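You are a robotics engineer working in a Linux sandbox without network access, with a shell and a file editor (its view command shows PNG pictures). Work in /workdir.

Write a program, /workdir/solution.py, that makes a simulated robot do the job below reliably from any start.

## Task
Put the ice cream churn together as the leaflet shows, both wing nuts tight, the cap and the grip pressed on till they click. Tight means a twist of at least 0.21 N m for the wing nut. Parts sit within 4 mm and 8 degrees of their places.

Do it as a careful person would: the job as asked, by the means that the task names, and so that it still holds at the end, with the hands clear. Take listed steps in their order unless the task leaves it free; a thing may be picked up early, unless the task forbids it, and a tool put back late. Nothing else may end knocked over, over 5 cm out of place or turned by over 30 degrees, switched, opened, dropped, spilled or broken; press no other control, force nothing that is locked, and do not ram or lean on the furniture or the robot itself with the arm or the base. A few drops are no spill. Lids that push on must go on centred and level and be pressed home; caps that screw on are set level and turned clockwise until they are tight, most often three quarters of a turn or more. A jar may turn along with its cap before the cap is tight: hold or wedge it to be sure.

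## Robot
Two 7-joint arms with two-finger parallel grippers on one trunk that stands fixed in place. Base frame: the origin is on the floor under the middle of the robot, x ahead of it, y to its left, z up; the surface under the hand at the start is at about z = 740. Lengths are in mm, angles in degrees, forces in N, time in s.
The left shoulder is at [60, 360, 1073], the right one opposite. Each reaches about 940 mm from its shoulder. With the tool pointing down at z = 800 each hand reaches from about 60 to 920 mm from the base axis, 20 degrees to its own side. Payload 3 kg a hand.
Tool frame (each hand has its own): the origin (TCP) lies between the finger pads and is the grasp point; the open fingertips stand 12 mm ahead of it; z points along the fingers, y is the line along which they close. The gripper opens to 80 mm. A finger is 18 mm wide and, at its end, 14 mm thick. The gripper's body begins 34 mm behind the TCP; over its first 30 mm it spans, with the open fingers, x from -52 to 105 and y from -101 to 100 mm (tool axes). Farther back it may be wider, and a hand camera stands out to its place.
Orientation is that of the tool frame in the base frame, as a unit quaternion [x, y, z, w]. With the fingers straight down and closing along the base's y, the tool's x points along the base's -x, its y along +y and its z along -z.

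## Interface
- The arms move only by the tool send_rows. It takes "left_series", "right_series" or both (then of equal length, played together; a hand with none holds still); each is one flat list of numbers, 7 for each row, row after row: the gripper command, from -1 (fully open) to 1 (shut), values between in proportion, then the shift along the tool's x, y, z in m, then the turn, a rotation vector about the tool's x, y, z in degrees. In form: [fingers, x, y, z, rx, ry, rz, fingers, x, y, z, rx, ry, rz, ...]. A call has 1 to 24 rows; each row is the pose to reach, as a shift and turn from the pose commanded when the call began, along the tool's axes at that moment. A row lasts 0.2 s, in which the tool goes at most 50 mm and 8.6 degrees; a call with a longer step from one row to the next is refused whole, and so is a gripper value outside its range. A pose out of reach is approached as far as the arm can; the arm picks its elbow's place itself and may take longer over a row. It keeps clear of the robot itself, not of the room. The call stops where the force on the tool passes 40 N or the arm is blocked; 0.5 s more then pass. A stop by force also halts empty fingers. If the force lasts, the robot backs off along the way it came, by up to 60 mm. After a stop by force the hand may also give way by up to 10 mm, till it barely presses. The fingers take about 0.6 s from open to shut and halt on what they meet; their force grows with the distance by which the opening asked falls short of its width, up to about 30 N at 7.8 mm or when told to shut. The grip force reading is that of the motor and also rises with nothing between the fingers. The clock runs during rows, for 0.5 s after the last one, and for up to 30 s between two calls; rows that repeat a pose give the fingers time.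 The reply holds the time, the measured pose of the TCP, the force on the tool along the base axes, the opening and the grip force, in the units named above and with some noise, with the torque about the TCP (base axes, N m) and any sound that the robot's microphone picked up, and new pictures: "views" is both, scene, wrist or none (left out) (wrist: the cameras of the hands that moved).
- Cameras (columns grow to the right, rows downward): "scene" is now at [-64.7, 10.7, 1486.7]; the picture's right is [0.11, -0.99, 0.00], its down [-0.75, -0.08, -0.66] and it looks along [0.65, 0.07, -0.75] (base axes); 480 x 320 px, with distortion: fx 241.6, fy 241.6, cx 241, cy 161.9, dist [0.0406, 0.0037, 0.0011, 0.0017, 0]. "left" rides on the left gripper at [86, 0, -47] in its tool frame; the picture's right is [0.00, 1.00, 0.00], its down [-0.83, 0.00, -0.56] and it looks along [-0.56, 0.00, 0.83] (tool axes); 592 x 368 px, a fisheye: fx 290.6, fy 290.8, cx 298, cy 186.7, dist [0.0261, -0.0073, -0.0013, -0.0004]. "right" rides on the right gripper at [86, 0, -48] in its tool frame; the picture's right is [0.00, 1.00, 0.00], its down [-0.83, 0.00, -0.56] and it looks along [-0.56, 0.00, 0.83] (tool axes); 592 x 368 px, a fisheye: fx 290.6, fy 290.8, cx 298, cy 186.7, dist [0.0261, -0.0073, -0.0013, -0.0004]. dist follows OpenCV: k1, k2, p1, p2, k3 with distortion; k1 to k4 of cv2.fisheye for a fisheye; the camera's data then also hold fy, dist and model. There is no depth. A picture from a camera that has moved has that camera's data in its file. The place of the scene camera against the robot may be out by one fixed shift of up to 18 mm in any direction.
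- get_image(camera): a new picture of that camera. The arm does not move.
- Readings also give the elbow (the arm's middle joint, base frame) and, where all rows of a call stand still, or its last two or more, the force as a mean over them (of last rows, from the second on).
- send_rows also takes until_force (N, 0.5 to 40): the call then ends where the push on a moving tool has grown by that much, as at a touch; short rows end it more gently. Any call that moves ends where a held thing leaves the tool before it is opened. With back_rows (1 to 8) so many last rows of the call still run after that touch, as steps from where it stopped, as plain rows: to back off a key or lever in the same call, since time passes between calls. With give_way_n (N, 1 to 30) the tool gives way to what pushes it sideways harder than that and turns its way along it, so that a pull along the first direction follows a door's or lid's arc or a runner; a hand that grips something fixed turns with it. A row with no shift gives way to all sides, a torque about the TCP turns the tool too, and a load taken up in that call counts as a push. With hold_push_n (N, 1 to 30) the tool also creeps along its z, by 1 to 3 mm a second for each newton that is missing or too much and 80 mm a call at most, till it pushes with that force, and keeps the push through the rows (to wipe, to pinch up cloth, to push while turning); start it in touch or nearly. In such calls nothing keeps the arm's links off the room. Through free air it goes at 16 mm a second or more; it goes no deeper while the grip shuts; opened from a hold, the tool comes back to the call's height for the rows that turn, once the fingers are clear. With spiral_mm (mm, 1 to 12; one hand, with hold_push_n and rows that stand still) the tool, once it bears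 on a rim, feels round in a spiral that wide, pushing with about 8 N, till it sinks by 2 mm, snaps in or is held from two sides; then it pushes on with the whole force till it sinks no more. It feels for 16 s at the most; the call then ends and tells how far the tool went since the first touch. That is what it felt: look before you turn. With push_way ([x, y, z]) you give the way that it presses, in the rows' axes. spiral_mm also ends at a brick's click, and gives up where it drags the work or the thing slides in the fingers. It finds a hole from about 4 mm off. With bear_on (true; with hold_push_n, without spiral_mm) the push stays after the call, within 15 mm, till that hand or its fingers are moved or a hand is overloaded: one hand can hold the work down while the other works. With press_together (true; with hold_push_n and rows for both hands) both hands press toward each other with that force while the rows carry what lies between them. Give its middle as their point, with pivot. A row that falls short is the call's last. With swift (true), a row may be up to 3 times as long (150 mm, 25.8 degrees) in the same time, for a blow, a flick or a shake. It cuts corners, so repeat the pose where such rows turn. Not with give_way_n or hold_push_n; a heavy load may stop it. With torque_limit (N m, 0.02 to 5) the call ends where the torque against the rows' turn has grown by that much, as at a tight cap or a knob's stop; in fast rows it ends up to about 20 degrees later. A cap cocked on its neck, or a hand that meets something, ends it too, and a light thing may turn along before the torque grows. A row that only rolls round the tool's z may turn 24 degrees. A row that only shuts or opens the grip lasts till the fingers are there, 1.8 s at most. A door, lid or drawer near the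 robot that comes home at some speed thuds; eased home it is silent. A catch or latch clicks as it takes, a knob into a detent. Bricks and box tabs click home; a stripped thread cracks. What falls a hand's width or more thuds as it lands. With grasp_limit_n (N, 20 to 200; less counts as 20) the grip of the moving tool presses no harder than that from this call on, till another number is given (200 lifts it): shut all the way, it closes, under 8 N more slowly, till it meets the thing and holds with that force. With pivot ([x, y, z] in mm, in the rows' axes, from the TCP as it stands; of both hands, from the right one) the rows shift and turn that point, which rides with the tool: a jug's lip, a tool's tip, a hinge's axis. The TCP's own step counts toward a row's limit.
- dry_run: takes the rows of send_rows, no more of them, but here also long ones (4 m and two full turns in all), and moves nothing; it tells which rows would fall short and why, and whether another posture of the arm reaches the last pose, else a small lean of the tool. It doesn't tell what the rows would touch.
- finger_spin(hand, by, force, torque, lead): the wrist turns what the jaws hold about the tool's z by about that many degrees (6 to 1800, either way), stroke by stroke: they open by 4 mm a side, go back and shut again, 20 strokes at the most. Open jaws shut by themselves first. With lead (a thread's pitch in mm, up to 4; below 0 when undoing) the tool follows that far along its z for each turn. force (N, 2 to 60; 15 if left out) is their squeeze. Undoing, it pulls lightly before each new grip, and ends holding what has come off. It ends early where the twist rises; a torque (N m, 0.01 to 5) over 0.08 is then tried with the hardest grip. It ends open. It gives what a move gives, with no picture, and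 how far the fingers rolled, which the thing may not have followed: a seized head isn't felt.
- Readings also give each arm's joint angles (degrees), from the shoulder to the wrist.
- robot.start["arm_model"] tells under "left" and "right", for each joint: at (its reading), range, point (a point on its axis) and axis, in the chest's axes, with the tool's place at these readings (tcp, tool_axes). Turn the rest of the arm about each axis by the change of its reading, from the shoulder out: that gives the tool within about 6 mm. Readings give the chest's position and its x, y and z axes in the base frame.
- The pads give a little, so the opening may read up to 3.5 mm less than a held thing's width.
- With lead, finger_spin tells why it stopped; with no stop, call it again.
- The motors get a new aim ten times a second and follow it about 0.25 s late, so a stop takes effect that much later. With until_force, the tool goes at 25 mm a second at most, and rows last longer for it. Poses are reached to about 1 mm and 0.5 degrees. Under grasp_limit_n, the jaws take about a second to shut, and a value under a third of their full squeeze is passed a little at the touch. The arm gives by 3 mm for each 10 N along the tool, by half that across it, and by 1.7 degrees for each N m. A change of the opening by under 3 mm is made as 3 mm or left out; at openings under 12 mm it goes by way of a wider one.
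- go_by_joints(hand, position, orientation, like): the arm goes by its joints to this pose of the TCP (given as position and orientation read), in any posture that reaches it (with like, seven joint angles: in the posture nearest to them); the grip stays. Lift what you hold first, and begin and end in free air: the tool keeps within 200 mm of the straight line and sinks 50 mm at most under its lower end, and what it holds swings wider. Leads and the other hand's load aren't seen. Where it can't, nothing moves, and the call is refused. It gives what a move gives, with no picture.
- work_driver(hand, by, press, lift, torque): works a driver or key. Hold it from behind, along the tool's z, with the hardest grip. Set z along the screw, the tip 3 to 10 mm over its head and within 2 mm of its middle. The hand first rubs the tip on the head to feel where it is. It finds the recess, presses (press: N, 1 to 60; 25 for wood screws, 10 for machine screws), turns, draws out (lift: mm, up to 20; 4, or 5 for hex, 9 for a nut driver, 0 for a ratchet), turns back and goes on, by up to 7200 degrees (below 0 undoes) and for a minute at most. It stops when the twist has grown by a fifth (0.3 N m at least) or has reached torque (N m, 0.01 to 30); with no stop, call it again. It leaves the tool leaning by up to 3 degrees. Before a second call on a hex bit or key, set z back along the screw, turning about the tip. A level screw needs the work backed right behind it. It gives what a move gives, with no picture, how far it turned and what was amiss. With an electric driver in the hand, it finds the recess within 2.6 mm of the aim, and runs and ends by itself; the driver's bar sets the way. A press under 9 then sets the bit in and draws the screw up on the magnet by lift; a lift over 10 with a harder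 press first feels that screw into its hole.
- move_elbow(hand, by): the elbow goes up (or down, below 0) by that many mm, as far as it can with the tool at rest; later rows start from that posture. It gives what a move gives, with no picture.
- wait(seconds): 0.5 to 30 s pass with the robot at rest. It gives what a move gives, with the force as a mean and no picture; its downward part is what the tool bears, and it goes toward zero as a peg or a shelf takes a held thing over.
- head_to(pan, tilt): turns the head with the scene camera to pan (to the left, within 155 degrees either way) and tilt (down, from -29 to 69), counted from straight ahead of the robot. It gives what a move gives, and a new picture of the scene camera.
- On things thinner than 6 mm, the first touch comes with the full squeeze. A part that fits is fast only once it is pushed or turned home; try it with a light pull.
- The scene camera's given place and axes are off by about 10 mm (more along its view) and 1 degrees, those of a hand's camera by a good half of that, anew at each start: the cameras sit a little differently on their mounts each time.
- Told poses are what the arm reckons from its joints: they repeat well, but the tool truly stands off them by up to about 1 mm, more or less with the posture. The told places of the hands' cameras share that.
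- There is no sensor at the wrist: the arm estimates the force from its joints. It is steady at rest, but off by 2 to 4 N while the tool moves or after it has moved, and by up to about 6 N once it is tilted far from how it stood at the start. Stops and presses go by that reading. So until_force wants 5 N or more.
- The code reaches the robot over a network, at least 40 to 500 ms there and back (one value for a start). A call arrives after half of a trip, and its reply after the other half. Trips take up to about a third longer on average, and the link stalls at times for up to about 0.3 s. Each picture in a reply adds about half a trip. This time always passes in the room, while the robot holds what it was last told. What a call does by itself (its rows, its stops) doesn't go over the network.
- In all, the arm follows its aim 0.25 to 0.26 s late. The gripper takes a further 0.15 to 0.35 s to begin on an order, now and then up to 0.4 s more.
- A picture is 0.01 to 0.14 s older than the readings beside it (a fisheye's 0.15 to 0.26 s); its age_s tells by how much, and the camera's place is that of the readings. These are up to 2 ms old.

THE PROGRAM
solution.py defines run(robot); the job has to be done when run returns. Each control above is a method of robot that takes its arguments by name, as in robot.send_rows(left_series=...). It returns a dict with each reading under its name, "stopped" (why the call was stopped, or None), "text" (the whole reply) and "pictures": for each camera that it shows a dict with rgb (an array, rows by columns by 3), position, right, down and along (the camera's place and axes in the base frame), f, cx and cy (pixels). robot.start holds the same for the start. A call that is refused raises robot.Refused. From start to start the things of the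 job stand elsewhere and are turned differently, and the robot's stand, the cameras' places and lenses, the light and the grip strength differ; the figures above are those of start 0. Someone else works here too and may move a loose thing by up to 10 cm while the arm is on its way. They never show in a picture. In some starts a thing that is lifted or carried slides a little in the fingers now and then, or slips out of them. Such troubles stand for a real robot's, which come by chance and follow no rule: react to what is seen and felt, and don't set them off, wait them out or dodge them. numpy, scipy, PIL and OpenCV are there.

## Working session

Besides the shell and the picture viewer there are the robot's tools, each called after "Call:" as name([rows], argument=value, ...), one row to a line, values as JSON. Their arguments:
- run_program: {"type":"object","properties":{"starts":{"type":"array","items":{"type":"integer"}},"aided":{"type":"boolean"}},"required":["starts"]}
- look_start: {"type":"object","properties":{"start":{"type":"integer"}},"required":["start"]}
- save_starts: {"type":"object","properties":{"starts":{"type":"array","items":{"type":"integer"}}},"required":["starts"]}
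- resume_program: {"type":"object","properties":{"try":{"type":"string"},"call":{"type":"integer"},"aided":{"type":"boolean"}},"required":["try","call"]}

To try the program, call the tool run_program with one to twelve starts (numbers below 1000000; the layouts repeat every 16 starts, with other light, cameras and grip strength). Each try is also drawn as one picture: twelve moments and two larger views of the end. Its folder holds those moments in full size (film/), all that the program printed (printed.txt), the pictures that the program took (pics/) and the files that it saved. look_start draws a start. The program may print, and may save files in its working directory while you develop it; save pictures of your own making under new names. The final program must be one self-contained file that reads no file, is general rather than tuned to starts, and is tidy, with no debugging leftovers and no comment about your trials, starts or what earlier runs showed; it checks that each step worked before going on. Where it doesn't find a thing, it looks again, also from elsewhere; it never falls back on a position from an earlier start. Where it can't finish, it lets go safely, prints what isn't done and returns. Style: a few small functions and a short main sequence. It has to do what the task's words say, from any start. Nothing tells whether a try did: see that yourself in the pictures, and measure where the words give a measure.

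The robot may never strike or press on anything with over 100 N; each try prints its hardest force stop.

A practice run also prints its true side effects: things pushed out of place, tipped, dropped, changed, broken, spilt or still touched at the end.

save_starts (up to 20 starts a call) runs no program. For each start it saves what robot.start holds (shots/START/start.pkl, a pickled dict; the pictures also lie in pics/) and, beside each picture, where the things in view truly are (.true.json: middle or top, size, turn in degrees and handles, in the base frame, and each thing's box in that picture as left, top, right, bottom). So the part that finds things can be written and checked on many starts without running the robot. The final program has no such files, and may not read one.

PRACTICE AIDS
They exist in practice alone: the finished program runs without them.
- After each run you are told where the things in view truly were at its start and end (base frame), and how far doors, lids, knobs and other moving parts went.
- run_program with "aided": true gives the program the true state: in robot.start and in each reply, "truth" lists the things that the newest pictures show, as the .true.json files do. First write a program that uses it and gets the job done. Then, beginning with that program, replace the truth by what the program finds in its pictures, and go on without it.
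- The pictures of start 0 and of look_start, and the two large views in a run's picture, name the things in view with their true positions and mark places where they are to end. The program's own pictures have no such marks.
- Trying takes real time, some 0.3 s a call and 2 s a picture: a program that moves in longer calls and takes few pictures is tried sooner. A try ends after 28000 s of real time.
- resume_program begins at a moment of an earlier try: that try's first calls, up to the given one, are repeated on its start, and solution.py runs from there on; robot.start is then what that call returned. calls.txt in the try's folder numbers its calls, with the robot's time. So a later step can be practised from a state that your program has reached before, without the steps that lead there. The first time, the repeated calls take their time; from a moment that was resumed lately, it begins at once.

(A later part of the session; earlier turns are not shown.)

```bash
cd /workdir/dev; cat src/j_job.py src/k_fasten.py
```

```text
# ---------------------------------------------------------------- bringing a part to its seat

SEEN = 0.35


def measure_churn(bench, views, stud=None):
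    """Measures the tub as this hand sees it from here; it may have been turned along about a stud."""
    frame = [bench.tub, bench.yoke] if bench.yoke.fitted else [bench.tub]
    group, others, T = Group([(part.shape, part.pose) for part in frame]), bench.others(*frame), settled(bench.tub.pose)
    if stud is not None:
        T = match_edges(group, [about(stud, pose(yaw=-angle)) @ T for angle in range(-4, 31, 2)], views, 4, steps=4)[0]
    best = snap(group, T, views, [2, 2, 1, 0, 0, 1], others)
    if best[1] < 0.42:
        starts = [T, match_colour(TUB, [T], views, 120, 20)[0]]
        turned = match_edges(group, [start @ pose(yaw=yaw) for start in starts for yaw in range(-60, 61, 4)], views[-1:], 24)
        best = max([best] + [snap(group, T, views, [3, 3, 1, 0, 0, 3], others) for T in turned[:4]], key=lambda item: item[1])
    if best[1] < 0.33:
        raise Failed("the churn is not where it was")
    bench.move_churn(best[0])
    bench.move_churn(fit(TUB, bench.tub.pose, views, [0.7, 0.7, 0.5, 0, 0, 0.7], bench.others(bench.tub), FINE)[0])


def measure_fitted(bench, part, views, doubt):
    """Measures a part on the churn. It keeps its pose if too little of it shows."""
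    T, agreed = fit(part.shape, part.pose, views, doubt, bench.others(part), FINE)
    if agreed > 0.3:
        part.pose = T
    return agreed


def sight(bench, hand, host, seat, heights):
    """Lowers the held part by stages over its seat on a host, and measures both on the way. Returns the seat's pose."""
    views = []
    for above in heights:
        T = carry_pose(hand, host.pose @ seat @ pose(z=above))
        if not views or apart(hand.pose, T) > 8:
            travel(bench, hand, T)
        else:
            hand.move(T, until_force=10)
        views.append(check_load(bench, hand))
        measure_churn(bench, views)
    if host is not bench.tub:
        measure_fitted(bench, host, views, [0.7, 0.7, 0, 0, 0, 2])
    return host.pose @ seat


def height(hand, seat):
    """How far the held part is above its seat."""
    return (inverse(seat) @ hand.load.pose)[2, 3]


def steer(hand, seat, mouth):
    """Lowers the held part to the height where it enters, by short steps that each bring it nearer to the axis."""
    for count, above in enumerate(np.linspace(height(hand, seat), mouth, 5)[1:], 1):
        if descend(hand, seat, above, share=1 / count):
            return


def push(hand, force, **options):
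    """Presses straight down, with the fingers as they are."""
    hand.send([hand.pose] * 4, hold_push_n=force, push_way=(-hand.pose[2, :3]).tolist(), **options)


def slide_on(bench, hand, seat, rest=1.5):
    """Lowers the held part to within rest of its seat, feeling for the way in at a rim. Returns whether it got there."""
    for feel in ({}, {}, {"spiral_mm": 2.5}, {"spiral_mm": 2.5}):
        descend(hand, seat, -1.5, 1.5, share=0)
        if height(hand, seat) > rest:
            push(hand, 7, **feel)
        if height(hand, seat) < rest:
            check_load(bench, hand)
            return True
    return False


def lower_dasher(bench, hand, seat):
    """Lowers the dasher into the middle of the can. Returns whether it got there."""
    before = hand.grasp
    descend(hand, seat, 97, share=0)
    check_load(bench, hand)
    if np.linalg.norm(turn_of(inverse(before) @ hand.grasp)) > 1.5 or descend(hand, seat, 14, 3, 8, share=0):
        return False
    view = check_load(bench, hand)
    measure_churn(bench, [view])
    measure_fitted(bench, bench.can, [view], [1, 1, 0, 0, 0, 0])
    seat = pose(*(bench.can.pose - seat)[:2, 3]) @ seat
    steer(hand, seat, 3)
    return slide_on(bench, hand, seat)


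def lower_lid(bench, hand, seat):
    """Slides the lid down the shaft as far as the gripper can follow, and centres it over the can."""
    if not slide_on(bench, hand, seat @ pose(z=24)):
        return False
    steer(hand, pose(*(bench.can.pose - seat)[:2, 3]) @ seat, 11)
    return True


def lower_crank(bench, hand, seat):
    """Slides the crank onto the square, and turns it, with the dasher, till it lies along the yoke."""
    if not slide_on(bench, hand, seat):
        return False
    motion = about(seat[:3, 3], pose(yaw=wrap(bearing(bench.tub.pose[:3, 0]) - bearing(hand.load.pose[:3, 0]))))
    hand.move(motion @ hand.pose, angle=2)
    bench.dasher.pose = motion @ bench.dasher.pose
    return True


def set_on_bead(bench, hand, seat):
    """Lowers the cap or the grip till it stands on the bead that it has to be pressed over."""
    return slide_on(bench, hand, seat, 4.5)


def follow_grip(bench, views):
    """Finds how far the crank, which turns freely, has gone round with the grip on it."""
    grip, crank = bench.grip, bench.crank
    turned = [about(crank.pose[:3, 3], pose(yaw=yaw)) @ grip.pose for yaw in range(-30, 31, 2)]
    T, agreed = snap(GRIP, match_edges(GRIP, turned, views, 2, bench.others(grip), 2)[0], views, [1, 1, 3, 2, 2, 0], bench.others(grip))
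    if agreed > SEEN:
        grip.pose = T
        crank.pose = about(crank.pose[:3, 3], pose(yaw=bearing((T - crank.pose)[:3, 3]) - bearing(crank.pose[:3, 0]))) @ crank.pose


def askew(bench):
    """The angle by which the crank is off its place along the yoke."""
    return abs(bearing((inverse(bench.tub.pose) @ bench.crank.pose)[:3, 0]))


def inspect(bench, hand, part):
    """Measures a part on the churn from two sides. Returns whether it is there."""
    views, way = [hand.look()], hand.chain.sign * np.sign(-45 - hand.chain.twist(hand.pose))
    aside = about(part.pose[:3, 3], pose(yaw=55 * way)) @ hand.pose
    if posture(hand, aside, bench.obstacles()) > 8:
        travel(bench, hand, aside)
        views.append(hand.look())
    measure_churn(bench, views)
    if part is bench.grip:
        follow_grip(bench, views)
    part.pose, agreed = snap(part.shape, part.pose, views, [1, 1, 3, 2, 2, 4], bench.others(part))
    if bench.dasher.fitted:
        measure_fitted(bench, bench.dasher, views, [1, 1, 0, 0, 0, 3])
    if bench.crank.fitted and part is not bench.grip:
        measure_fitted(bench, bench.crank, views, [0.7, 0.7, 0.7, 1.5, 1.5, 3])
    return agreed > SEEN


# ---------------------------------------------------------------- fastening

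TIGHT = 0.33


def spin(hand, centre, angle, step=22.5, **options):
    """Turns the tool clockwise about a vertical axis. Returns why it stopped, or None."""
    count = max(math.ceil(abs(angle) / step), 1)
    return hand.send([about(centre, pose(yaw=-angle * (k + 1) / count)) @ hand.pose for k in range(count)], **options)


def wound(hand):
    """How far clockwise the wrist stands from the middle of its turn."""
    return -hand.chain.sign * (hand.chain.twist(hand.pose) + 45)


def start_nut(bench, hand, seat):
    """Sets a nut on its stud and gives it its first turn. Returns whether the stud has entered it."""
    descend(hand, seat, 0, 0.6, share=0)
    spin(hand, seat[:3, 3], max(105 - wound(hand), 20), 15, hold_push_n=5)
    return slide_on(bench, hand, seat, 8.5)


def measure_nut(bench, nut, view):
    """Measures a nut on its stud. Returns whether it is there."""
    measure_churn(bench, [view], nut.pose[:3, 3])
    x, y, _ = apply(bench.tub.pose, [math.copysign(STUD, (inverse(bench.tub.pose) @ nut.pose)[0, 3]), 0, 0])
    turned = [pose(x, y, nut.pose[2, 3] + dz, yaw) for yaw in range(0, 180, 8) for dz in (-2, 0, 2)]
    T = match_edges(NUT, turned, [view], 1.6, bench.others(nut), 2)[0]
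    T, agreed = fit(NUT, T, [view], [0.4, 0.4, 1, 0, 0, 5], bench.others(nut), FINE)
    if agreed > SEEN:
        nut.pose = T
    return agreed > SEEN


def regrip(bench, hand, nut, offset):
    """Winds the open fingers back, measures the nut, and shuts them on it at an angle to its wings."""
    hand.open(46)
    for angle in (-75, -30, -60):
        spin(hand, hand.pose[:3, 3], angle - wound(hand))
        if measure_nut(bench, nut, hand.look()):
            break
    else:
        nut.lose()
        raise Failed("the wing nut is not on its stud")
    yaw = yaw_pitch(hand.pose)[0]
    yaw += wrap(bearing(nut.pose[:3, 0]) + offset - yaw + 30, 180) - 30
    hand.follow([tool_at(*nut.pose[:2, 3], nut.pose[2, 3] + 20, yaw)])
    hand.shut()


def run_down(hand, nut, idle, **options):
    """One stroke with a nut held by its wing tips, which slip once it is down. Returns whether they did."""
    while wound(hand) < 100:
        before = hand.pose
        stopped = spin(hand, nut.pose[:3, 3], min(106 - wound(hand), 92), torque_limit=0.35, **options)
        nut.pose = raised(nut.pose, -abs(turn_of(inverse(before) @ hand.pose)[2]) / 360)
        if stopped or hand.width < 29:
            return True
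        idle.append(hand.torque[2])
    return False


def tighten(hand, nut, idle):
    """One stroke by short steps with a nut held by its hub. Returns whether it is tight."""
    twists = [0.0] * 9
    while wound(hand) < 105:
        spin(hand, nut.pose[:3, 3], 4, 2)
        twists.append(hand.torque[2] - np.mean(idle))
        if np.mean(twists[-3:]) > TIGHT or np.mean(twists[-9:]) > 0.8 * TIGHT:
            return True
    return False


def screw_down(bench, nut):
    """Turns a nut down its stud till it is tight."""
    hand, T = handiest(bench, [tool_at(*apply(nut.pose, 20 * UP), yaw) for yaw in ANY_YAW])
    if np.linalg.norm((hand.pose - T)[:3, 3]) > 8:
        hand.fingers = 1 - 46 / 40
        travel(bench, hand, T)
    idle, down = [0.0], False
    for _ in range(24):
        regrip(bench, hand, nut, -20 if down else 90)
        gap = nut.pose[2, 3] - bench.yoke.pose[2, 3] - 12
        if not down:
            down = run_down(hand, nut, idle, **({"hold_push_n": 5} if gap > 4.5 else {})) and gap < 2
        elif tighten(hand, nut, idle):
            hand.open(46)
            measure_nut(bench, nut, hand.look())
            hand.move(raised(hand.pose, 40))
            return
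    raise Failed("the wing nut did not get tight")


def touch(bench, poses, width):
    """Lowers the fingertips till they meet what lies under the handiest of these poses. Returns the hand."""
    hand, T = handiest(bench, poses)
    hand.fingers = 1 - width / 40
    travel(bench, hand, raised(T, 20))
    hand.move(raised(T, -4), step=1.5, until_force=6)
    return hand


def press_cap(bench, cap, clicks=1):
    """Presses on the cap with the shut fingertips, harder and harder, till that many clicks hold."""
    hand = touch(bench, [tool_at(*apply(cap.pose, 29 * UP), yaw) for yaw in ANY_YAW], 0)
    for _ in range(18):
        if bench.clicks() < clicks and hand.force[2] < 38:
            hand.move(raised(hand.pose, -1.5), step=0.75)
    hand.move(raised(hand.pose, 30))
    if bench.clicks() < clicks:
        raise Failed("the cap did not click")


def press_grip(bench, grip):
    """Presses the grip on with one fingertip. The other holds the cap down, which the crank would lever off."""
    out = level(bench.crank.pose)[:3, 0]
    pivot, axis = apply(bench.cap.pose, 17 * UP) - 3 * out, np.cross(out, UP)
    hand = touch(bench, [tool_at(*pivot, bearing(out) - 90 * side, 0, 11.5 * side) @ pose(0, 37.5 * side, -12) for side in (1, -1)], 47)
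    for _ in range(26):
        if bench.clicks() < 2 and np.linalg.norm(hand.force) < 31:
            hand.move(pose(*-2 * UP - 0.2 * out) @ hand.pose, step=1)
        elif bench.clicks() < 2 and np.linalg.norm(hand.force) < 39:
            hand.move(about(pivot, turn(-0.8 * axis)) @ hand.pose, angle=0.4)
    hand.move(raised(hand.pose, 30))
    if bench.clicks() < 2:
        press_cap(bench, bench.cap, bench.clicks() + 1)
    if bench.clicks() < 2:
        raise Failed(f"the {grip.name} did not click")
    true_crank(bench, hand)


def true_crank(bench, hand):
    """Turns the crank back along the yoke if it has strayed, by closing the fingers loosely round its grip."""
    for _ in range(2):
        if not inspect(bench, hand, bench.grip) or askew(bench) < 2.5:
            return
        middle, along = apply(bench.tub.pose, [CRANK_PIN + 1, 0, 196]), bearing(bench.tub.pose[:3, 0])
        hand, T = handiest(bench, [tool_at(*middle, along + yaw) for yaw in (0, 180)])
        hand.fingers = -1.0
        travel(bench, hand, raised(T, 40))
        if not hand.move(T, until_force=8):
            hand.open(27)
        let_go(hand, 60)


def shake_lid(bench, hand):
    """Moves the dasher round the can's middle, so that a lid that rests on the rim drops in."""
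    x, y, z = apply(bench.dasher.pose, 155 * UP)
    yaw = yaw_pitch(hand.pose)[0]
    yaw += wrap(bearing(bench.dasher.pose[:3, 0]) - yaw, 90)
    hand.fingers = 1 - 24 / 40
    travel(bench, hand, tool_at(x, y, z + 25, yaw))
    hand.move(tool_at(x, y, z, yaw), until_force=8)
    hand.shut()
    middle = tool_at(*bench.can.pose[:2, 3], z, yaw)
    hand.send([pose(*1.8 * heading(angle) + 2 * UP) @ middle for angle in range(0, 540, 30)] + [raised(middle, 2), middle])
    let_go(hand, 60)
```

```bash
cd /workdir/dev; cat dv.py t_plan.py z_log.py z_tr.py rep.py sv.py par.sh ed.py; ls . ..
```

```text
import pickle, time, glob, sys, os, json
from PIL import Image
from view import sheet
for f in sorted(glob.glob('/workdir/dev/src/[a-y]_*.py')): exec(compile(open(f).read(), f, 'exec'))
np.set_printoptions(precision=2, suppress=True, linewidth=200)
class FH:
    def __init__(s, side): s.side = side; s.mount = np.zeros(6); s.load = None; s.table_tint = None
def mkview(d, H):
    h = H[d['side']]; h.pose = d['pose']; h.width = d['width']; h.load = None
    v = View(d['pic'], h)
    if h.table_tint is None:
        t = v.tint()[0][v.open_mask() > 0]; h.table_tint = complex(np.median(t.real), np.median(t.imag))
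    return v
def hands(): return {'left': FH('left'), 'right': FH('right')}
NAMES = {'churn tub': 'tub', 'cream can': 'can', 'churn dasher': 'dasher', 'can lid': 'lid', 'churn yoke': 'yoke', 'bearing bush': 'bush', 'churn crank': 'crank', 'wing nut': 'nut', 'shaft cap': 'cap', 'crank grip': 'grip'}
def shape_of(n): return globals()[n.upper()]
def true_pose(t):
    n = NAMES[t['name']]; S = shape_of(n)
    R = pose(yaw=t['yaw']) @ (turn([0, -t['tilt'], 0]) if n == 'grip' else turn([t['tilt'], 0, 0]))
    return pose(*(np.array(t['centre']) - R[:3, :3] @ S.middle + (0.5 * UP if n in ('can', 'cap', 'grip') else 0))) @ R
def truth_of(s):
    tr = {}
    for f in glob.glob(f'/workdir/shots/{s}/pics/*.true.json'):
        j = json.load(open(f))
        for t in (j if isinstance(j, list) else j['things']):
            if t['name'] in NAMES: tr[(t['name'], tuple(t['centre']))] = t
    return list(tr.values())
def overlay(v, items, z=400, pad=10, others=(), box=None):
    uv = np.concatenate([v.edges(S, T, others)[1] for S, T in items] + [np.zeros((0, 2))])
    if box is None:
        if not len(uv): return Image.new('RGB', (z, z))
        lo = np.maximum(uv.min(0) - pad, 0).astype(int); hi = np.minimum(uv.max(0) + pad, [592, 368]).astype(int)
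    else: lo, hi = np.array(box[:2]), np.array(box[2:])
    im = v.rgb[lo[1]:hi[1], lo[0]:hi[0]]; k = z / max(im.shape[:2])
    im = cv2.resize(im, None, fx=k, fy=k, interpolation=cv2.INTER_CUBIC)
    for p in (uv - lo + 0.5) * k - 0.5: cv2.circle(im, (int(p[0] * 16), int(p[1] * 16)), 16, (255, 0, 255), -1, cv2.LINE_AA, 4)
    return Image.fromarray(im).rotate(180)
def load8(s, run='008', mounts=True):
    o = pickle.load(open(f'/workdir/runs/{run}_start{s}/over.pkl', 'rb')); H = hands()
    over = [mkview(d, H) for d in o['over']]; cal = [mkview(d, H) for d in o['cal']]
    if mounts:
        for k, m in pickle.load(open('/workdir/dev/mounts.pkl', 'rb'))[s].items(): H[k].mount = m
    return o, H, over, cal
def close13():
    c = pickle.load(open('/workdir/runs/004_start13/close.pkl', 'rb')); st = pickle.load(open('/workdir/shots/13/start.pkl', 'rb'))
    H = hands(); H['right'].mount = np.array([-0.72, -1.13, -5.48, 0.02, -0.18, -0.31])
    if os.path.exists('/workdir/dev/m13.npy'): H['left'].mount = np.load('/workdir/dev/m13.npy')
    def told(p):
        T = np.eye(4); T[:3, :3] = np.array([p['right'], p['down'], p['along']]).T; T[:3, 3] = p['position']; return T
    cam = {}
    for s in H:
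        T = np.eye(4); T[:3, :3] = Rotation.from_quat(st[s + '_orientation']).as_matrix(); T[:3, 3] = st[s + '_position']
        cam[s] = inverse(T) @ told(st['pictures'][s]); mkview(dict(side=s, pic=st['pictures'][s], pose=T, width=80), H)
    V = {}
    for k, ps in c.items():
        side = 'left' if k in ('dasher', 'dasher_b', 'lid', 'bush', 'nut') else 'right'
        V[k] = [mkview(dict(side=side, pic=p, pose=told(p) @ inverse(cam[side]), width=80), H) for p in ps]
    V['dasher'] += V.pop('dasher_b'); V['bush'] = V['bush'][:1]
    P = {}
    for t in truth_of(13):
        if NAMES[t['name']] != 'nut' or t['centre'][0] > 700: P[NAMES[t['name']]] = true_pose(t)
    return H, V, P
class FakeRobot:
    def __init__(s, start): s.start = pickle.load(open(f'/workdir/shots/{start}/start.pkl', 'rb'))
def true_bench(s):
    b = Bench(FakeRobot(s)); nuts = list(b.nuts)
    tr = truth_of(s)
    if s < 12:
        o, H, over, cal = load8(s); tr = o['truth']
    for t in tr:
        n = NAMES.get(t['name'])
        if n is None: continue
        p = nuts.pop(0) if n == 'nut' else getattr(b, n); p.pose = true_pose(t)
        if n == 'grip': p.pose = p.pose @ pose(yaw=90 if (p.pose @ pose(yaw=90))[2, 1] > 0 else -90)
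    if s < 12: b.map_table(over + cal)
    return b
class LP: pass
def load_run(run, numbers=None):
    """the views that a dev run saved, with the last calibration"""
    fs = sorted(glob.glob(f'/workdir/runs/{run}/v*.pkl')); H = hands(); V = {}
    last = pickle.load(open(fs[-1], 'rb'))['state']; b = Bench(FakeRobot(0))
    for h, m, t in zip(H.values(), last['mount'], last['tint']): h.mount, h.table_tint = m, t
    for f in fs:
        k = int(f[-7:-4])
        if numbers is not None and k not in numbers: continue
        d = pickle.load(open(f, 'rb')); d['pic']['rgb'] = cv2.imdecode(d['pic']['rgb'], 1); v = mkview(d, H)
        v.d = d; v.poses = [p for p, _ in d['state']['parts']]
        if d['load'] is not None: v.load = [(b.parts[d['load']].shape, v.poses[d['load']])]
        V[k] = v
    return V, H, b
def surveyed(layout):
    f = [f for f in sorted(glob.glob('/workdir/runs/*/cp_survey.pkl')) if int(f.split('start')[1].split('/')[0].split('_')[0]) % 16 == layout][-1]
    c = pickle.load(open(f, 'rb')); b = Bench(FakeRobot(0))
    for p, (T, fit_) in zip(b.parts, c['parts']): p.pose = T
    b.top, b.walls = c['top'], c['walls']
    return b
from dv import *
for s in map(int,sys.argv[1:]):
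    b=true_bench(s); line=f'{s}:'; t0=time.time()
    T=roomier_place(b,leaflet(b))
    if T is not None: T=T.goal; line+=f' TUB{(T-b.tub.pose)[:2,3].round()} t{time.time()-t0:.0f}'; b.tub.pose=T
    for st in leaflet(b):
        part=st.part; goals=[level(st.host.pose@pose(st.x,0,st.z+10*(part is b.lid),y)) for y in st.yaws]
        line+=f' {part.name.split()[-1]}'
        for k in range(5):
            try: tr,final=Planner(b,part).next_move(goals,st.looks[0],5 if part.shape is NUT else 90)
            except Failed: line+=' FAIL'; break
            line+='[%s%d%s:%d]'%(tr.hand.side[0],round(yaw_pitch(part.pose@tr.tool)[1]),'' if final else '>%d'%lean(tr.goal),tr.cost-2*lean(tr.goal))
            part.pose=settled(tr.goal)
            if final: break
        part.pose=st.host.pose@pose(st.x,0,st.z)
    print(line,'t%.0f'%(time.time()-t0),flush=True)


# ---- DEV ONLY
import pickle, time as _time, sys as _sys, functools, traceback
np.set_printoptions(precision=1, suppress=True, linewidth=200)
_LOG = open('log.txt', 'w'); _NV = [0]; _T0 = _time.time(); _B = []; _CALLS = [0]; _LAST = [None]
def _fmt(x):
    if isinstance(x, (float, np.floating)): return '%.2f' % x
    if isinstance(x, np.ndarray) and x.shape == (4, 4): return '<%.1f %.1f %.1f y%.1f l%.1f>' % (*x[:3, 3], bearing(x[:3, 0]), lean(x))
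    if isinstance(x, Part): return x.name
    if isinstance(x, Hand): return x.side
    if isinstance(x, Transfer): return 'Tr(%s yp%s w%.0f goal%s)' % (x.hand.side, np.round(yaw_pitch(x.goal @ x.tool)), x.hold.width, _fmt(x.goal)) + ' c%.0f' % x.cost
    if isinstance(x, tuple): return '(' + ' '.join(map(_fmt, x)) + ')'
    return str(x)
def log(*a):
    t = max([h.reply['time_s'] for h in _B[0].hands]) if _B else 0
    print('%.0f #%d v%d' % (t, _CALLS[0], _NV[0] - 1), *map(_fmt, a), file=_LOG, flush=True)
class _Proxy:
    def __init__(s, robot): s._r = robot; s.start = robot.start; s.Refused = robot.Refused
    def __getattr__(s, n):
        f = getattr(s._r, n)
        def g(**k):
            r = f(**k); _CALLS[0] += 1; _LAST[0] = r
            extra = [l for l in r['text'].split('\n') if l and not l.startswith(('left_', 'right_', 'time_s', 'chest', 'head ', 'pictures', 'views', 'left joints allow', 'right joints allow', 'stopped in', 'hardest press', 'stops so far'))]
            if r.get('stopped') or extra:
                side = 'left' if 'left_series' in k or k.get('hand') == 'left' else 'right'
                log('   >', n, (r.get('stopped') or '').split(';')[0][8:110], '|'.join(extra)[:300], 'F', np.array(r.get(side + '_contact_force', 0)), 'z', r.get(side + '_position', [0] * 3)[2])
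            return r
        return g
def _state(b): return dict(clicks=[h.clicks for h in b.hands], fell=[p.fell for p in b.parts], parts=[(p.pose, p.fitted) for p in b.parts], mount=[h.mount for h in b.hands], tint=[h.table_tint for h in b.hands])
_look = Hand.look
def _look2(self):
    v = _look(self); pic = dict(self.reply['pictures'][self.side]); pic['rgb'] = cv2.imencode('.png', pic['rgb'])[1]
    d = dict(pic=pic, pose=self.pose, width=self.width, side=self.side, t=self.reply['time_s'], by=_sys._getframe(1).f_code.co_name,
             load=_B[0].parts.index(self.load) if self.load else None, state=_state(_B[0]), truth=self.reply.get('truth'))
    v.number = _NV[0]; _NV[0] += 1
    pickle.dump(d, open('v%03d.pkl' % v.number, 'wb'))
    return v
Hand.look = _look2
_binit = Bench.__init__
def _binit2(self, robot): _binit(self, _Proxy(robot)); _B[:] = [self]
Bench.__init__ = _binit2
def checkpoint(b, name):
    pickle.dump(dict(_state(b), top=b.top, walls=b.walls, fingers=[h.fingers for h in b.hands], calls=_CALLS[0], at=[h.pose for h in b.hands],
                     loads=[(b.parts.index(h.load), h.grasp) if h.load else None for h in b.hands]), open(f'cp_{name}.pkl', 'wb'))
    log('CHECKPOINT', name, 'real %.0f' % (_time.time() - _T0))
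def restore(robot, path):
    b = Bench(robot); c = pickle.load(open('/workdir/runs/' + path + '.pkl', 'rb'))
    for p, (T, f) in zip(b.parts, c['parts']): p.pose, p.fitted = T, f
    for h, m, t, f, l in zip(b.hands, c['mount'], c['tint'], c['fingers'], c['loads']):
        h.mount, h.table_tint, h.fingers = m, t, f
        if l: h.hold(b.parts[l[0]], l[1])
    assert all(np.linalg.norm(h.pose - T) < 1.5 for h, T in zip(b.hands, c['at'])), 'replay diverged'
    for h, n in zip(b.hands, c.get('clicks', [int(b.cap.fitted), 0])): h.clicks = n
    b.top, b.walls, _CALLS[0] = c['top'], c['walls'], c['calls']
    return b
def trace(name, show=lambda a, k, r: ()):
    f = globals()[name]
    @functools.wraps(f)
    def g(*a, **k):
        try: r = f(*a, **k)
        except Failed as e: log(name, 'FAILED', e); raise
        log(name, *[x for x in a if isinstance(x, (Part, Hand))], '->', r, *show(a, k, r)); return r
    globals()[name] = g
def _g(h): return np.r_[h.grasp[:3, 3], turn_of(h.grasp @ turn([0, 180, 0]))].round(2).tolist() if h.load else None
for _n, _s in dict(roomier_place=None, find_again=lambda a, k, r: (a[1].pose,), approach=lambda a, k, r: (a[1].pose,), take=lambda a, k, r: ('w', a[2].hand.width),
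                   measure_load=lambda a, k, r: (_g(a[0]),), set_down=None, find=None).items():
    if _n in globals(): trace(_n, *([_s] if _s else []))
def _off(a, k, r): return ('off %.2f %.2f %.1f' % tuple((a[0].load.pose - a[1])[:3, 3]), a[0].force) if a[0].load else ()
trace('sight', lambda a, k, r: ('tub', a[0].tub.pose)); trace('steer', _off); trace('slide_on', lambda a, k, r: _off(a[1:], k, r)); trace('lower_dasher'); trace('lower_lid', lambda a, k, r: _off(a[1:], k, r))
trace('inspect', lambda a, k, r: (a[2].pose, 'tub', a[0].tub.pose, *([a[0].dasher.pose] if a[0].dasher.fitted else []), *([a[0].crank.pose] if a[0].crank.fitted else []))); trace('seated'); trace('shake_lid')
trace('regrip', lambda a, k, r: (a[2].pose, 'w', a[1].width, 'tub', a[0].tub.pose)); trace('run_down', lambda a, k, r: (a[0].width,)); trace('tighten', lambda a, k, r: ('idle', np.mean(a[2]), np.std(a[2]), 'Mz', _TW[:], a[0].width))
trace('place'); trace('true_crank', lambda a, k, r: (askew(a[0]),)); trace('in_the_way'); trace('put_aside'); trace('look_for', lambda a, k, r: (a[1].part.pose,)); trace('press_cap'); trace('press_grip'); trace('screw_down', lambda a, k, r: (a[1].pose,)); trace('make_room', lambda a, k, r: (a[0].tub.pose,)); trace('touch', lambda a, k, r: (r.pose,))
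_TW = []; _spin = spin
def spin(h, c, a, step=22.5, **k):
    r = _spin(h, c, a, step, **k)
    if a == 4: _TW.append(int(round(100 * h.torque[2])))
    else: _TW.clear()
    return r
_send = Hand.send
def _send2(h, *a, **k):
    r = _send(h, *a, **k)
    if _sys._getframe(3).f_code.co_name.startswith('press_'): log('  press z %.1f' % h.pose[2, 3], h.force, np.hypot(*h.torque[:2]))
    return r
Hand.send = _send2
_install = install; _survey = survey
def install(b, step): _install(b, step); checkpoint(b, step.part.name.split()[-1] + str(b.parts.index(step.part)))
def survey(b): _survey(b); checkpoint(b, 'survey')
_nm = Planner.next_move
def _nm2(self, *a):
    try: r = _nm(self, *a)
    except Failed as e: log('plan FAILED', e); raise
    log('plan', self.part, self.part.pose, r); return r
Planner.next_move = _nm2
_mc = measure_churn
def measure_churn(b, *a):
    T = b.tub.pose; _mc(b, *a)
    if not alike(T, b.tub.pose, 6, 6): log('churn MOVED', T, b.tub.pose)
"""rep.py run start... : the unusual lines of the logs"""
import sys,re,glob
run=sys.argv[1]
for d in sorted(glob.glob(f'/workdir/runs/{run}_start*'),key=lambda d:int(d.split('start')[1])):
    if sys.argv[2:] and d.split('start')[1] not in sys.argv[2:]: continue
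    L=open(d+'/log.txt').read().split('\n'); print('==',d.split('/')[-1],' '.join(re.findall(r'CHECKPOINT (\S+)',' '.join(L))[-1:]), L[-2][:12])
    out=[]
    for i,l in enumerate(L):
        if re.search(r'FAILED|left the tool|heard: (?!snap)|blocked|passed its limit|out of reach|(take|seated|slide_on|lower_\w+) \w+( nut)? -> False|shake|MOVED|leant|put_aside|look_for|roomier_place -> Tr',l):
            if 'left the tool' in l and 'run_down' in L[i+1]: continue
            out.append('  '+l[:150])
    print('\n'.join(out[:7]+(['  ...%d more'%(len(out)-10)]+out[-3:] if len(out)>10 else out[7:])))
"""sv.py size cols run/part:view ... : pictures with the model as believed just after them; a run holds on for the later items"""
from dv import *
z=int(sys.argv[1]); cols=int(sys.argv[2]); ims=[]; names='tub lid yoke crank can nut0 nut1 grip bush dasher cap'.split()
for item in sys.argv[3:]:
    if '/' in item: r,item=item.split('/'); run=r.replace('_','_start')
    a=item.split(':'); k=int(a[-1]); V,H,b=load_run(run,{k,k+1}); v=V[k]
    if len(a)==1: ims.append(Image.fromarray(v.rgb).rotate(180).resize((z,z*368//592),Image.BICUBIC)); continue
    idx=[names.index(n) for n in a[0].split(',') if n in names]; nxt=V.get(k+1,v)
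    P=[nxt.poses[i] if nxt.d['load']!=i and v.d['load']!=i and '<' not in a[0] and nxt.poses[i] is not None else v.poses[i] for i in idx]; idx=[i for i,T in zip(idx,P) if T is not None]; P=[T for T in P if T is not None]
    oth=[(p.shape,T) for j,(p,T) in enumerate(zip(b.parts,v.poses)) if j not in idx and T is not None and j!=v.d['load']]
    box=None
    if a[0].endswith('@'):
        c=v.project(apply(v.tool,[[0,0,18]]))[0].astype(int); box=np.r_[c-85,c+85].clip(0)
    ims.append(overlay(v,[(b.parts[i].shape,T) for i,T in zip(idx,P)],z,others=oth,box=box))
sheet(ims,cols)
#!/bin/bash
# par.sh script a b c ... : splits the arguments over two processes
s=$1; shift; n=$(( ($# + 1) / 2 ))
export OMP_NUM_THREADS=1 OPENBLAS_NUM_THREADS=1
python3 $s "${@:1:$n}" > /tmp/o1 2>&1 &
python3 $s "${@:$((n+1))}" > /tmp/o2 2>&1; wait; cat /tmp/o1 /tmp/o2
def edit(p,*pairs):
    p='/workdir/dev/'+p; s=open(p).read()
    for a,b in zip(pairs[::2],pairs[1::2]):
        assert s.count(a)==1,(s.count(a),a); s=s.replace(a,b)
    open(p,'w').write(s)
.:
dv.py
e1.py
e10.py
e11.py
e12.py
e13.py
e14.py
e15.py
e16.py
e17.py
e18.py
e19.py
e2.py
e20.py
e21.py
e3.py
e4.py
e5.py
e6.py
e7.py
e8.py
e9.py
e_base.py
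e_p.py
e_tr.py
e_x.py
e_x2.py
ed.py
lib0.py
m_parts.py
m_tub.py
mk.sh
mounts.pkl
par.sh
rep.py
src
src_v1
src_v2
sv.py
t1.py
t_cal.py
t_cal2.py
t_can.py
t_d.py
t_find.py
t_ik.py
t_label.py
t_map.py
t_mc.py
t_miss.py
t_nut.py
t_ov.py
t_par.py
t_plan.py
t_ref.py
t_ring.py
t_slide.py
t_x.py
view.py
vis0.py
z_log.py
z_tr.py

..:
dev
pics
runs
shots
solution.py
start0
```

```bash
cd /workdir/dev; ls ../runs/040_start57 | grep -v '^v' ; ls ../runs | tail -30; grep -v '   >' ../runs/040_start57/log.txt | grep -v measure_load | cut -c1-170 | awk 'NR<6 || /wing nut/' | head -50
```

```text
calls.txt
cp_can4.pkl
cp_dasher9.pkl
cp_lid1.pkl
cp_survey.pkl
cp_yoke2.pkl
film
film.png
log.txt
pics
printed.txt
solution.py
033_start26
034_start35
034_start39
034_start41
034_start42
035_start0
036_start41
036_start43
036_start44
036_start45
036_start46
036_start47
036_start48
036_start49
036_start50
036_start52
037_start0
039_start47
040_start51
040_start53
040_start54
040_start55
040_start56
040_start57
040_start58
040_start59
040_start60
040_start61
040_start62
040_start63
78 #31 v13 find -> None
78 #31 v13 CHECKPOINT survey real 110
78 #31 v13 roomier_place -> Tr(right yp[39.  0.] w10 goal<530.1 130.7 740.0 y173.7 l0.0>) c4
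112 #33 v14 find_again tub -> True <649.0 117.1 740.9 y173.6 l0.0>
120 #37 v16 approach tub -> True <649.0 116.9 741.1 y173.6 l0.0>
411 #166 v59 plan wing nut <830.7 1.3 747.2 y84.6 l100.0> (Tr(right yp[120. -38.] w33 goal<473.8 -94.8 748.2 y34.6 l100.0>) c446 False)
442 #171 v60 find_again wing nut -> True <829.0 0.7 747.2 y84.9 l100.0>
450 #175 v62 approach wing nut -> True <828.9 0.8 749.0 y85.2 l100.0>
456 #178 v62 take wing nut -> False w 46.10
456 #178 v62 plan wing nut <828.9 0.8 749.0 y85.2 l100.0> (Tr(right yp[120. -30.] w32 goal<475.9 -93.0 748.2 y15.2 l100.0>) c553 False)
471 #180 v63 find_again wing nut -> False <856.4 -11.6 748.1 y136.0 l100.0>
471 #180 v63 approach wing nut -> False <856.4 -11.6 748.1 y136.0 l100.0>
471 #180 v63 take wing nut -> False w 46.10
471 #180 v63 plan wing nut <856.4 -11.6 748.1 y136.0 l100.0> (Tr(right yp[120. -45.] w29 goal<472.0 -101.6 748.2 y86.0 l100.0>) c592 False)
481 #182 v64 find_again wing nut -> True <856.6 -11.4 748.1 y136.8 l100.0>
489 #186 v66 approach wing nut -> True <856.4 -11.2 748.6 y136.6 l100.0>
494 #189 v66 take wing nut -> False w 41.80
494 #189 v66 plan wing nut <856.4 -11.2 748.6 y136.6 l100.0> (Tr(right yp[120. -45.] w29 goal<472.0 -101.7 748.2 y86.6 l100.0>) c750 False)
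503 #191 v67 find_again wing nut -> False <858.7 -6.5 748.1 y169.0 l100.0>
503 #191 v67 approach wing nut -> False <858.7 -6.5 748.1 y169.0 l100.0>
503 #191 v67 take wing nut -> False w 41.80
503 #191 v67 plan wing nut <858.7 -6.5 748.1 y169.0 l100.0> (Tr(right yp[ 30. -45.] w21 goal<474.3 -94.2 748.2 y29.0 l100.0>) c872 False)
513 #193 v68 find_again wing nut -> True <858.9 -6.5 748.1 y169.2 l100.0>
518 #196 v69 approach wing nut -> False <858.9 -6.5 748.1 y169.2 l100.0>
518 #196 v69 take wing nut -> False w 34.90
518 #196 v69 plan wing nut <858.9 -6.5 748.1 y169.2 l100.0> (Tr(right yp[ 30. -45.] w21 goal<474.3 -94.2 748.2 y29.2 l100.0>) c1027 False)
527 #198 v70 find_again wing nut -> False <845.6 89.6 747.4 y171.9 l100.0>
527 #198 v70 approach wing nut -> False <845.6 89.6 747.4 y171.9 l100.0>
527 #198 v70 take wing nut -> False w 34.90
527 #198 v70 plan wing nut <845.6 89.6 747.4 y171.9 l100.0> (None False)
527 #198 v70 in_the_way wing nut -> (bush Tr(left yp[-90.  10.] w32 goal<768.0 356.0 740.0 y-105.0 l0.0>) c173)
579 #217 v75 plan wing nut <845.6 89.6 747.4 y171.9 l100.0> (Tr(left yp[-90.  15.] w27 goal<641.5 471.1 748.2 y111.9 l100.0>) c478 False)
591 #219 v76 find_again wing nut -> True <847.2 89.4 747.3 y172.1 l100.0>
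599 #223 v78 approach wing nut -> True <846.6 89.8 748.5 y172.3 l100.0>
604 #226 v78 take wing nut -> False w 39.60
604 #226 v78 plan wing nut <846.6 89.8 748.5 y172.3 l100.0> (Tr(left yp[ 90. -15.] w27 goal<641.5 471.0 748.2 y112.3 l100.0>) c503 False)
619 #229 v79 find_again wing nut -> False <852.2 89.3 748.4 y156.0 l100.0>
619 #229 v79 approach wing nut -> False <852.2 89.3 748.4 y156.0 l100.0>
619 #229 v79 take wing nut -> False w 39.60
619 #229 v79 plan wing nut <852.2 89.3 748.4 y156.0 l100.0> (None False)
619 #229 v79 in_the_way FAILED the wing nut is out of reach
619 #229 v79 place FAILED the wing nut is out of reach
643 #241 v84 regrip FAILED the wing nut is not on its stud
643 #241 v84 screw_down FAILED the wing nut is not on its stud
659 #252 v89 regrip FAILED the wing nut is not on its stud
659 #252 v89 screw_down FAILED the wing nut is not on its stud
686 #264 v95 plan wing nut <851.4 90.4 748.4 y156.8 l100.0> (Tr(left yp[-120.   15.] w23 goal<471.9 -98.9 748.2 y66.8 l100.0>) c685 False)
705 #268 v96 find_again wing nut -> True <851.5 89.6 748.3 y155.5 l100.0>
713 #272 v98 approach wing nut -> True <851.5 89.6 748.5 y155.9 l100.0>
718 #275 v98 take wing nut -> False w 36.00
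```

Call:
look_start(start=57)

```text
time_s: 0.0
left_position: [579.6, 335.5, 1060.2]
left_orientation: [0.0, 1.0, 0.0, 0.0]
left_contact_force: [0.0, 0.0, 0.0]
left_torque: [0.0, 0.0, 0.0]
left_grip_width: 79.9
left_grip_force: 0.1
left_joint angles: [0.9, -4.0, 1.7, 125.0, 0.2, 59.0, 2.6]
left_elbow: [120.0, 356.0, 1394.1]
right_position: [597.5, -129.5, 1115.8]
right_orientation: [0.001, 1.0, 0.0, 0.0]
right_contact_force: [0.0, 0.0, 0.0]
right_torque: [0.0, 0.0, 0.0]
right_grip_width: 79.9
right_grip_force: 0.1
right_joint angles: [18.8, 4.8, 4.6, 105.9, -0.4, 69.3, 23.6]
right_elbow: [160.0, -319.2, 1381.1]
chest position: [0.1, 0.1, 1072.9]
chest axes: [[1.0, -0.0004, 0.0], [0.0004, 1.0, 0.0], [0.0, 0.0, 1.0]]
head pan, tilt: [11.1, 47.7]
pictures: runs/041_start57/pics/000_scene.png, runs/041_start57/pics/000_right.png, runs/041_start57/pics/000_left.png
```

Call:
look_start(start=51)

```text
time_s: 0.0
left_position: [337.2, 676.0, 1025.9]
left_orientation: [-0.001, 1.0, 0.001, 0.001]
left_contact_force: [0.0, 0.0, 0.0]
left_torque: [0.0, 0.0, 0.0]
left_grip_width: 80.1
left_grip_force: 0.0
left_joint angles: [-49.2, -18.9, 0.4, 146.0, 0.2, 52.8, -48.8]
left_elbow: [45.1, 341.0, 1399.1]
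right_position: [639.0, -161.8, 1110.6]
right_orientation: [0.001, 1.0, 0.0, 0.0]
right_contact_force: [0.0, 0.0, 0.0]
right_torque: [0.0, 0.0, 0.0]
right_grip_width: 80.1
right_grip_force: 0.0
right_joint angles: [13.6, 9.8, 5.7, 100.1, -1.0, 70.2, 19.6]
right_elbow: [189.1, -320.0, 1370.2]
chest position: [-0.0, 0.2, 1073.0]
chest axes: [[1.0, -0.0004, 0.0], [0.0004, 1.0, 0.0], [0.0, 0.0, 1.0]]
head pan, tilt: [1.5, 43.0]
pictures: runs/042_start51/pics/000_scene.png, runs/042_start51/pics/000_right.png, runs/042_start51/pics/000_left.png
```

View /workdir/runs/041_start57/pics/000_scene.png

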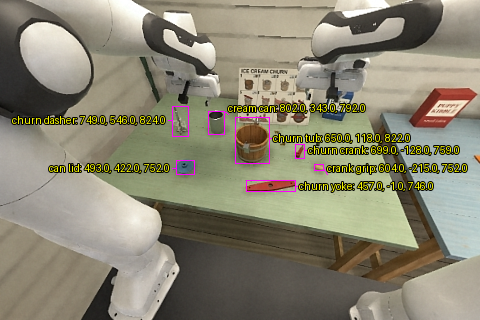

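View /workdir/runs/042_start51/pics/000_scene.png

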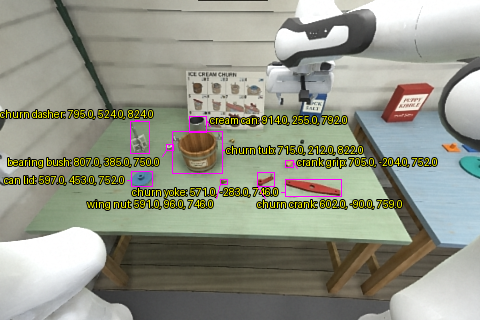

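```bash
cd /workdir/dev; cat src/c_shapes.py | sed -n 1,193p
```

```text
# ---------------------------------------------------------------- models of the parts

def stencil(loops):
    """A test for whether 2D points lie well inside an outline; further loops are holes in it."""
    low = np.min(loops[0], axis=0) - 1
    size = np.ceil((np.max(loops[0], axis=0) + 1 - low) * 5).astype(int)
    mask = np.zeros(size[::-1], np.uint8)
    cv2.fillPoly(mask, [np.round((np.array(loop) - low) * 5).astype(np.int32) for loop in loops], 1)
    mask = cv2.erode(mask, np.ones((5, 5), np.uint8)).astype(bool)

    def inside(u, v):
        i = np.clip((u - low[0]) * 5 + 0.5, 0, size[0] - 1).astype(int)
        return mask[np.clip((v - low[1]) * 5 + 0.5, 0, size[1] - 1).astype(int), i]
    return inside


def spread(a, b, step):
    n = max(1, round(np.linalg.norm(np.subtract(b, a)) / step))
    return a + ((np.arange(n) + 0.5) / n)[:, None] * np.subtract(b, a)


def edge(a, b, normal1, normal2, step):
    """Rows of point, tangent and the normals of both faces along a straight edge."""
    tangent = np.subtract(b, a) / np.linalg.norm(np.subtract(b, a))
    return [[p, tangent, normal1, normal2] for p in spread(a, b, step)]


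def lathe(outline, step, x=0.0):
    """A turned solid; the outline of (radius, height) corners runs anticlockwise."""
    corners = np.array([[r, 0, z] for r, z in outline], float)
    runs = np.roll(corners, -1, axis=0) - corners
    normals = np.c_[runs[:, 2], runs[:, 1], -runs[:, 0]] / np.linalg.norm(runs, axis=1)[:, None]
    rows = []
    for i, corner in enumerate(corners):
        ring = np.array([corner, [0, 1, 0], normals[i - 1], normals[i]])
        count = max(12, round(2 * math.pi * corner[0] / step)) if corner[0] > 0 else 0
        rows += [apply(pose(yaw=360 * k / count), ring) for k in range(count)]
        if normals[i][0] > 0.3:
            sides = [apply(pose(yaw=a), normals[i]) for a in (-5, 5)]
            seam = np.array(edge(corner, corner + runs[i], *sides, step))
            rows += [row for a in range(0, 360, 10) for row in apply(pose(yaw=a), seam)]
    rows = np.array(rows)
    rows[:, 0, 0] += x
    flat = stencil([outline + [(-r, z) for r, z in outline[::-1]]] if outline[0][0] == 0 else [outline])
    return rows, lambda p: flat(np.hypot(p[..., 0] - x, p[..., 1]), p[..., 2])


def prism(loops, bottom, top, step, frame=np.eye(4)):
    """An extruded solid; the first loop runs anticlockwise, and so do the holes that follow it."""
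    rows = []
    for k, loop in enumerate(loops):
        corners = np.c_[loop, np.zeros(len(loop))]
        runs = np.roll(corners, -1, axis=0) - corners
        normals = np.cross(runs, UP) / np.linalg.norm(runs, axis=1)[:, None] * (-1 if k else 1)
        for i, corner in enumerate(corners):
            for z, face in ((bottom, -UP), (top, UP)):
                rows += edge(corner + z * UP, corner + runs[i] + z * UP, normals[i], face, step)
            rows += edge(corner + bottom * UP, corner + top * UP, normals[i - 1], normals[i], step)
    rows = np.array(rows) @ frame[:3, :3].T
    rows[:, 0] += frame[:3, 3]
    flat, back = stencil(loops), inverse(frame)

    def inside(points):
        p = apply(back, points)
        return flat(p[..., 0], p[..., 1]) & (p[..., 2] > bottom + 0.3) & (p[..., 2] < top - 0.3)
    return rows, inside


def disc(radius, x=0.0, count=24):
    return [(x + radius * math.cos(a), radius * math.sin(a)) for a in np.arange(count) * 2 * math.pi / count]


def oblong(x0, x1, half):
    return [(x0, -half), (x1, -half), (x1, half), (x0, half)]


def pin(radius, bottom, top, x=0.0):
    return lathe([(0, bottom), (radius, bottom), (radius, top - 0.8), (radius - 0.8, top), (0, top)], 1.5, x)


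class Shape:
    """A rigid part: the edges that a camera can see, and the room that it takes.

    It looks the same after a turn by period (0 if it is round). Its colour shows at its spots.
    """

    def __init__(self, *solids, colour=None, period=0, spots=None):
        self.colour, self.period = colour, period
        self.tests = [inside for _, inside in solids]
        self.pieces = [rows[:, 0] for rows, _ in solids]
        self.points, self.tangents, *self.normals = np.concatenate([rows for rows, _ in solids]).swapaxes(0, 1)
        self.crease = (self.normals[0] * self.normals[1]).sum(1) < 0.75
        self.low, self.high = self.points.min(0), self.points.max(0)
        self.middle = (self.low + self.high) / 2
        self.radius = float(np.linalg.norm(self.points - self.middle, axis=1).max())
        cloud = np.random.default_rng(0).uniform(self.low, self.high, (20000, 3))
        cloud = cloud[self.inside(cloud)]
        self.spots = cloud[:80] if spots is None else np.array(spots)
        points = np.r_[self.points, cloud]
        self.bulk = points[np.unique(np.round(points / 6), axis=0, return_index=True)[1]]

    def inside(self, points):
        return np.any([test(points) for test in self.tests], axis=0)

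    def aligned(self, T, like):
        """The pose that looks just as T does and is turned the least from another."""
        R = T[:3, :3].T @ like[:3, :3]
        angle = bearing([R[0, 0] + R[1, 1], R[1, 0] - R[0, 1]])
        return T @ pose(yaw=angle - (wrap(angle, self.period) if self.period else 0))

    def hides(self, T, points, eye):
        """Which points the part, standing at T, hides from the eye."""
        start = apply(inverse(T), points)
        way = apply(inverse(T), eye) - start
        length = np.linalg.norm(way, axis=1)
        way /= length[:, None]
        with np.errstate(divide="ignore", invalid="ignore"):
            ends = np.sort([(self.low - start) / way, (self.high - start) / way], axis=0)
        near, far = np.maximum(ends[0].max(1), 0.5), np.minimum(ends[1].min(1), length)
        hidden = far > near
        depth = near[hidden, None] + (far - near)[hidden, None] * np.linspace(0, 1, 36) ** 1.5
        hidden[hidden] = self.inside(start[hidden, None] + depth[..., None] * way[hidden, None]).any(1)
        return hidden

    def edges(self, T, eye, others=()):
        """The points and tangents of the edges in sight, and which of them are outlines."""
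        to_eye = apply(inverse(T), eye) - self.points
        first, second = ((n * to_eye).sum(1) > 0 for n in self.normals)
        outline = first != second
        keep = np.flatnonzero(outline | (self.crease & first))
        for shape, at in [(self, T), *others]:
            keep = keep[~shape.hides(at, apply(T, self.points[keep]), eye)]
        return apply(T, self.points[keep]), self.tangents[keep] @ T[:3, :3].T, outline[keep]


class Group:
    """Shapes that move as one with the first of them."""

    def __init__(self, placed):
        first, T = placed[0]
        self.middle, self.aligned = first.middle, first.aligned
        self.members = [(shape, inverse(T) @ at) for shape, at in placed]

    def edges(self, T, eye, others=()):
        placed = [(shape, T @ at) for shape, at in self.members]
        found = [shape.edges(at, eye, [*others, *placed[:i], *placed[i + 1:]]) for i, (shape, at) in enumerate(placed)]
        return [np.concatenate(column) for column in zip(*found)]


# A colour is a range of hue, of saturation and of brightness, all measured against the table's.
OAK = ((-57, -29), (0.28, 9), (-9, 9))
BEECH = ((-50, -24), (0.15, 0.55), (-9, 9))
BRASS = ((-78, -53), (0.25, 9), (-9, 9))
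RED = ((-10, 26), (0.25, 9), (-9, 9))
BLUE = ((105, 165), (0.2, 9), (-9, 9))
STEEL = ((42, 82), (0.11, 0.35), (-9, 0.1))
CREAM = ((15, 75), (0.06, 0.25), (-0.5, 9))
WHITE = ((25, 80), (0.08, 0.3), (0.0, 9))
BLACK = ((-180, 180), (0, 0.35), (-9, -0.5))

STUD = 95.0
CRANK_PIN = 58.0
WING = [(5.5, 2), (12.9, 5.1), (16.4, 14.2), (14.7, 19.5), (9.4, 20), (4.5, 9.8)]
PADDLE = [oblong(4, 35, 38), [(5.6, -30), (28.4, -30), (28.4, -4), (5.6, -4)], [(5.6, 4), (28.4, 4), (28.4, 30), (5.6, 30)]]
BAR = [(112, -11), (112, 11), (20, 22), (-20, 22), (-112, 11), (-112, -11), (-20, -22), (20, -22)]
ARM = [(10, 8.9), (10, -8.9)] + [(60.3 + y, -x) for x, y in disc(8.9, count=12)[:7]]

TUB = Shape(
    lathe([(0, 0), (72, 0), (82, 124.5), (73, 124.5), (63.7, 14), (0, 14)], 7),
    lathe([(43, 13), (47.2, 13), (47.2, 24.5), (43, 24.5)], 7),
    *(prism([oblong(80.2, 108, 12)], 135.5, 138.7, 4, pose(yaw=yaw)) for yaw in (0, 180)),
    *(pin(3, 138, 164, x) for x in (-STUD, STUD)),
    colour=OAK, period=180, spots=[(x, y, 124) for r in (40, 75) for x, y in disc(r)])
CAN = Shape(lathe([(0, 0), (40, 0), (40, 105), (37, 105), (37, 4), (0, 4)], 5),
            colour=(STEEL, BLACK), spots=[(x, y, 104) for r in (15, 33) for x, y in disc(r)])
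DASHER = Shape(
    lathe([(0, 0), (6, 0), (6, 141), (0, 141)], 4), prism([oblong(-3.9, 3.9, 3.9)], 140, 160, 2), pin(3, 159, 168),
    *(prism(PADDLE, -2, 2, 5, pose(z=38, yaw=yaw) @ turn([90, 0, 0])) for yaw in (0, 90, 180, 270)),
    colour=CREAM, period=90,
    spots=[r * heading(yaw) + z * UP for yaw in (0, 90, 180, 270) for r in (11, 18, 25, 32) for z in (4, 38, 72)])
LID = Shape(lathe([(6.2, 0), (36, 0), (36, 6), (43, 6), (43, 10), (13, 10), (13, 24), (6.2, 24)], 3), colour=BLUE)
YOKE = Shape(prism([BAR, disc(10.5), disc(3.6, STUD, 12), disc(3.6, -STUD, 12)], 0, 12, 4), colour=RED, period=180)
NUT = Shape(lathe([(3.3, 0), (7.9, 0), (6.1, 13), (3.3, 13)], 1.5),
            *(prism([WING], -1.6, 1.6, 1.5, pose(yaw=yaw) @ turn([90, 0, 0])) for yaw in (0, 180)),
            colour=BRASS, period=180)
BUSH = Shape(lathe([(6.2, 0), (10, 0), (10, 12), (16, 12), (16, 20), (6.2, 20)], 2),
             colour=WHITE, spots=[(x, y, 20) for r in (9, 14) for x, y in disc(r)])
CRANK = Shape(prism([disc(12.9, count=36), oblong(-4.2, 4.2, 4.2)], 0, 18, 2), prism([ARM], 0, 8, 3),
              pin(4, 7, 38, CRANK_PIN), colour=RED, period=360)
CAP = Shape(lathe([(0, 0), (10, 0), (10, 13), (6, 17), (0, 17)], 1.5), colour=BLACK)
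GRIP = Shape(lathe([(4.5, 0), (8.9, 0), (12.5, 12), (12.5, 36.4), (10, 40), (0.1, 40), (0.1, 31), (4.5, 31)], 2), colour=BEECH)
```

```bash
cd /workdir/dev; sed -n 172,180p ../runs/040_start57/calls.txt | cut -c1-250; python3 sv.py 330 4 '040_57/nut0@:62' 63 'nut0@:66' 'nut0@:69' 'nut0@:78' 79 'nut0@:98' 60
```

```text
172 445.5 s send_rows
173 446.5 s send_rows
174 449.3 s send_rows
175 450.3 s send_rows
176 452.7 s send_rows
177 454.1 s send_rows
178 455.6 s send_rows
179 469.8 s send_rows
180 470.8 s send_rows
```

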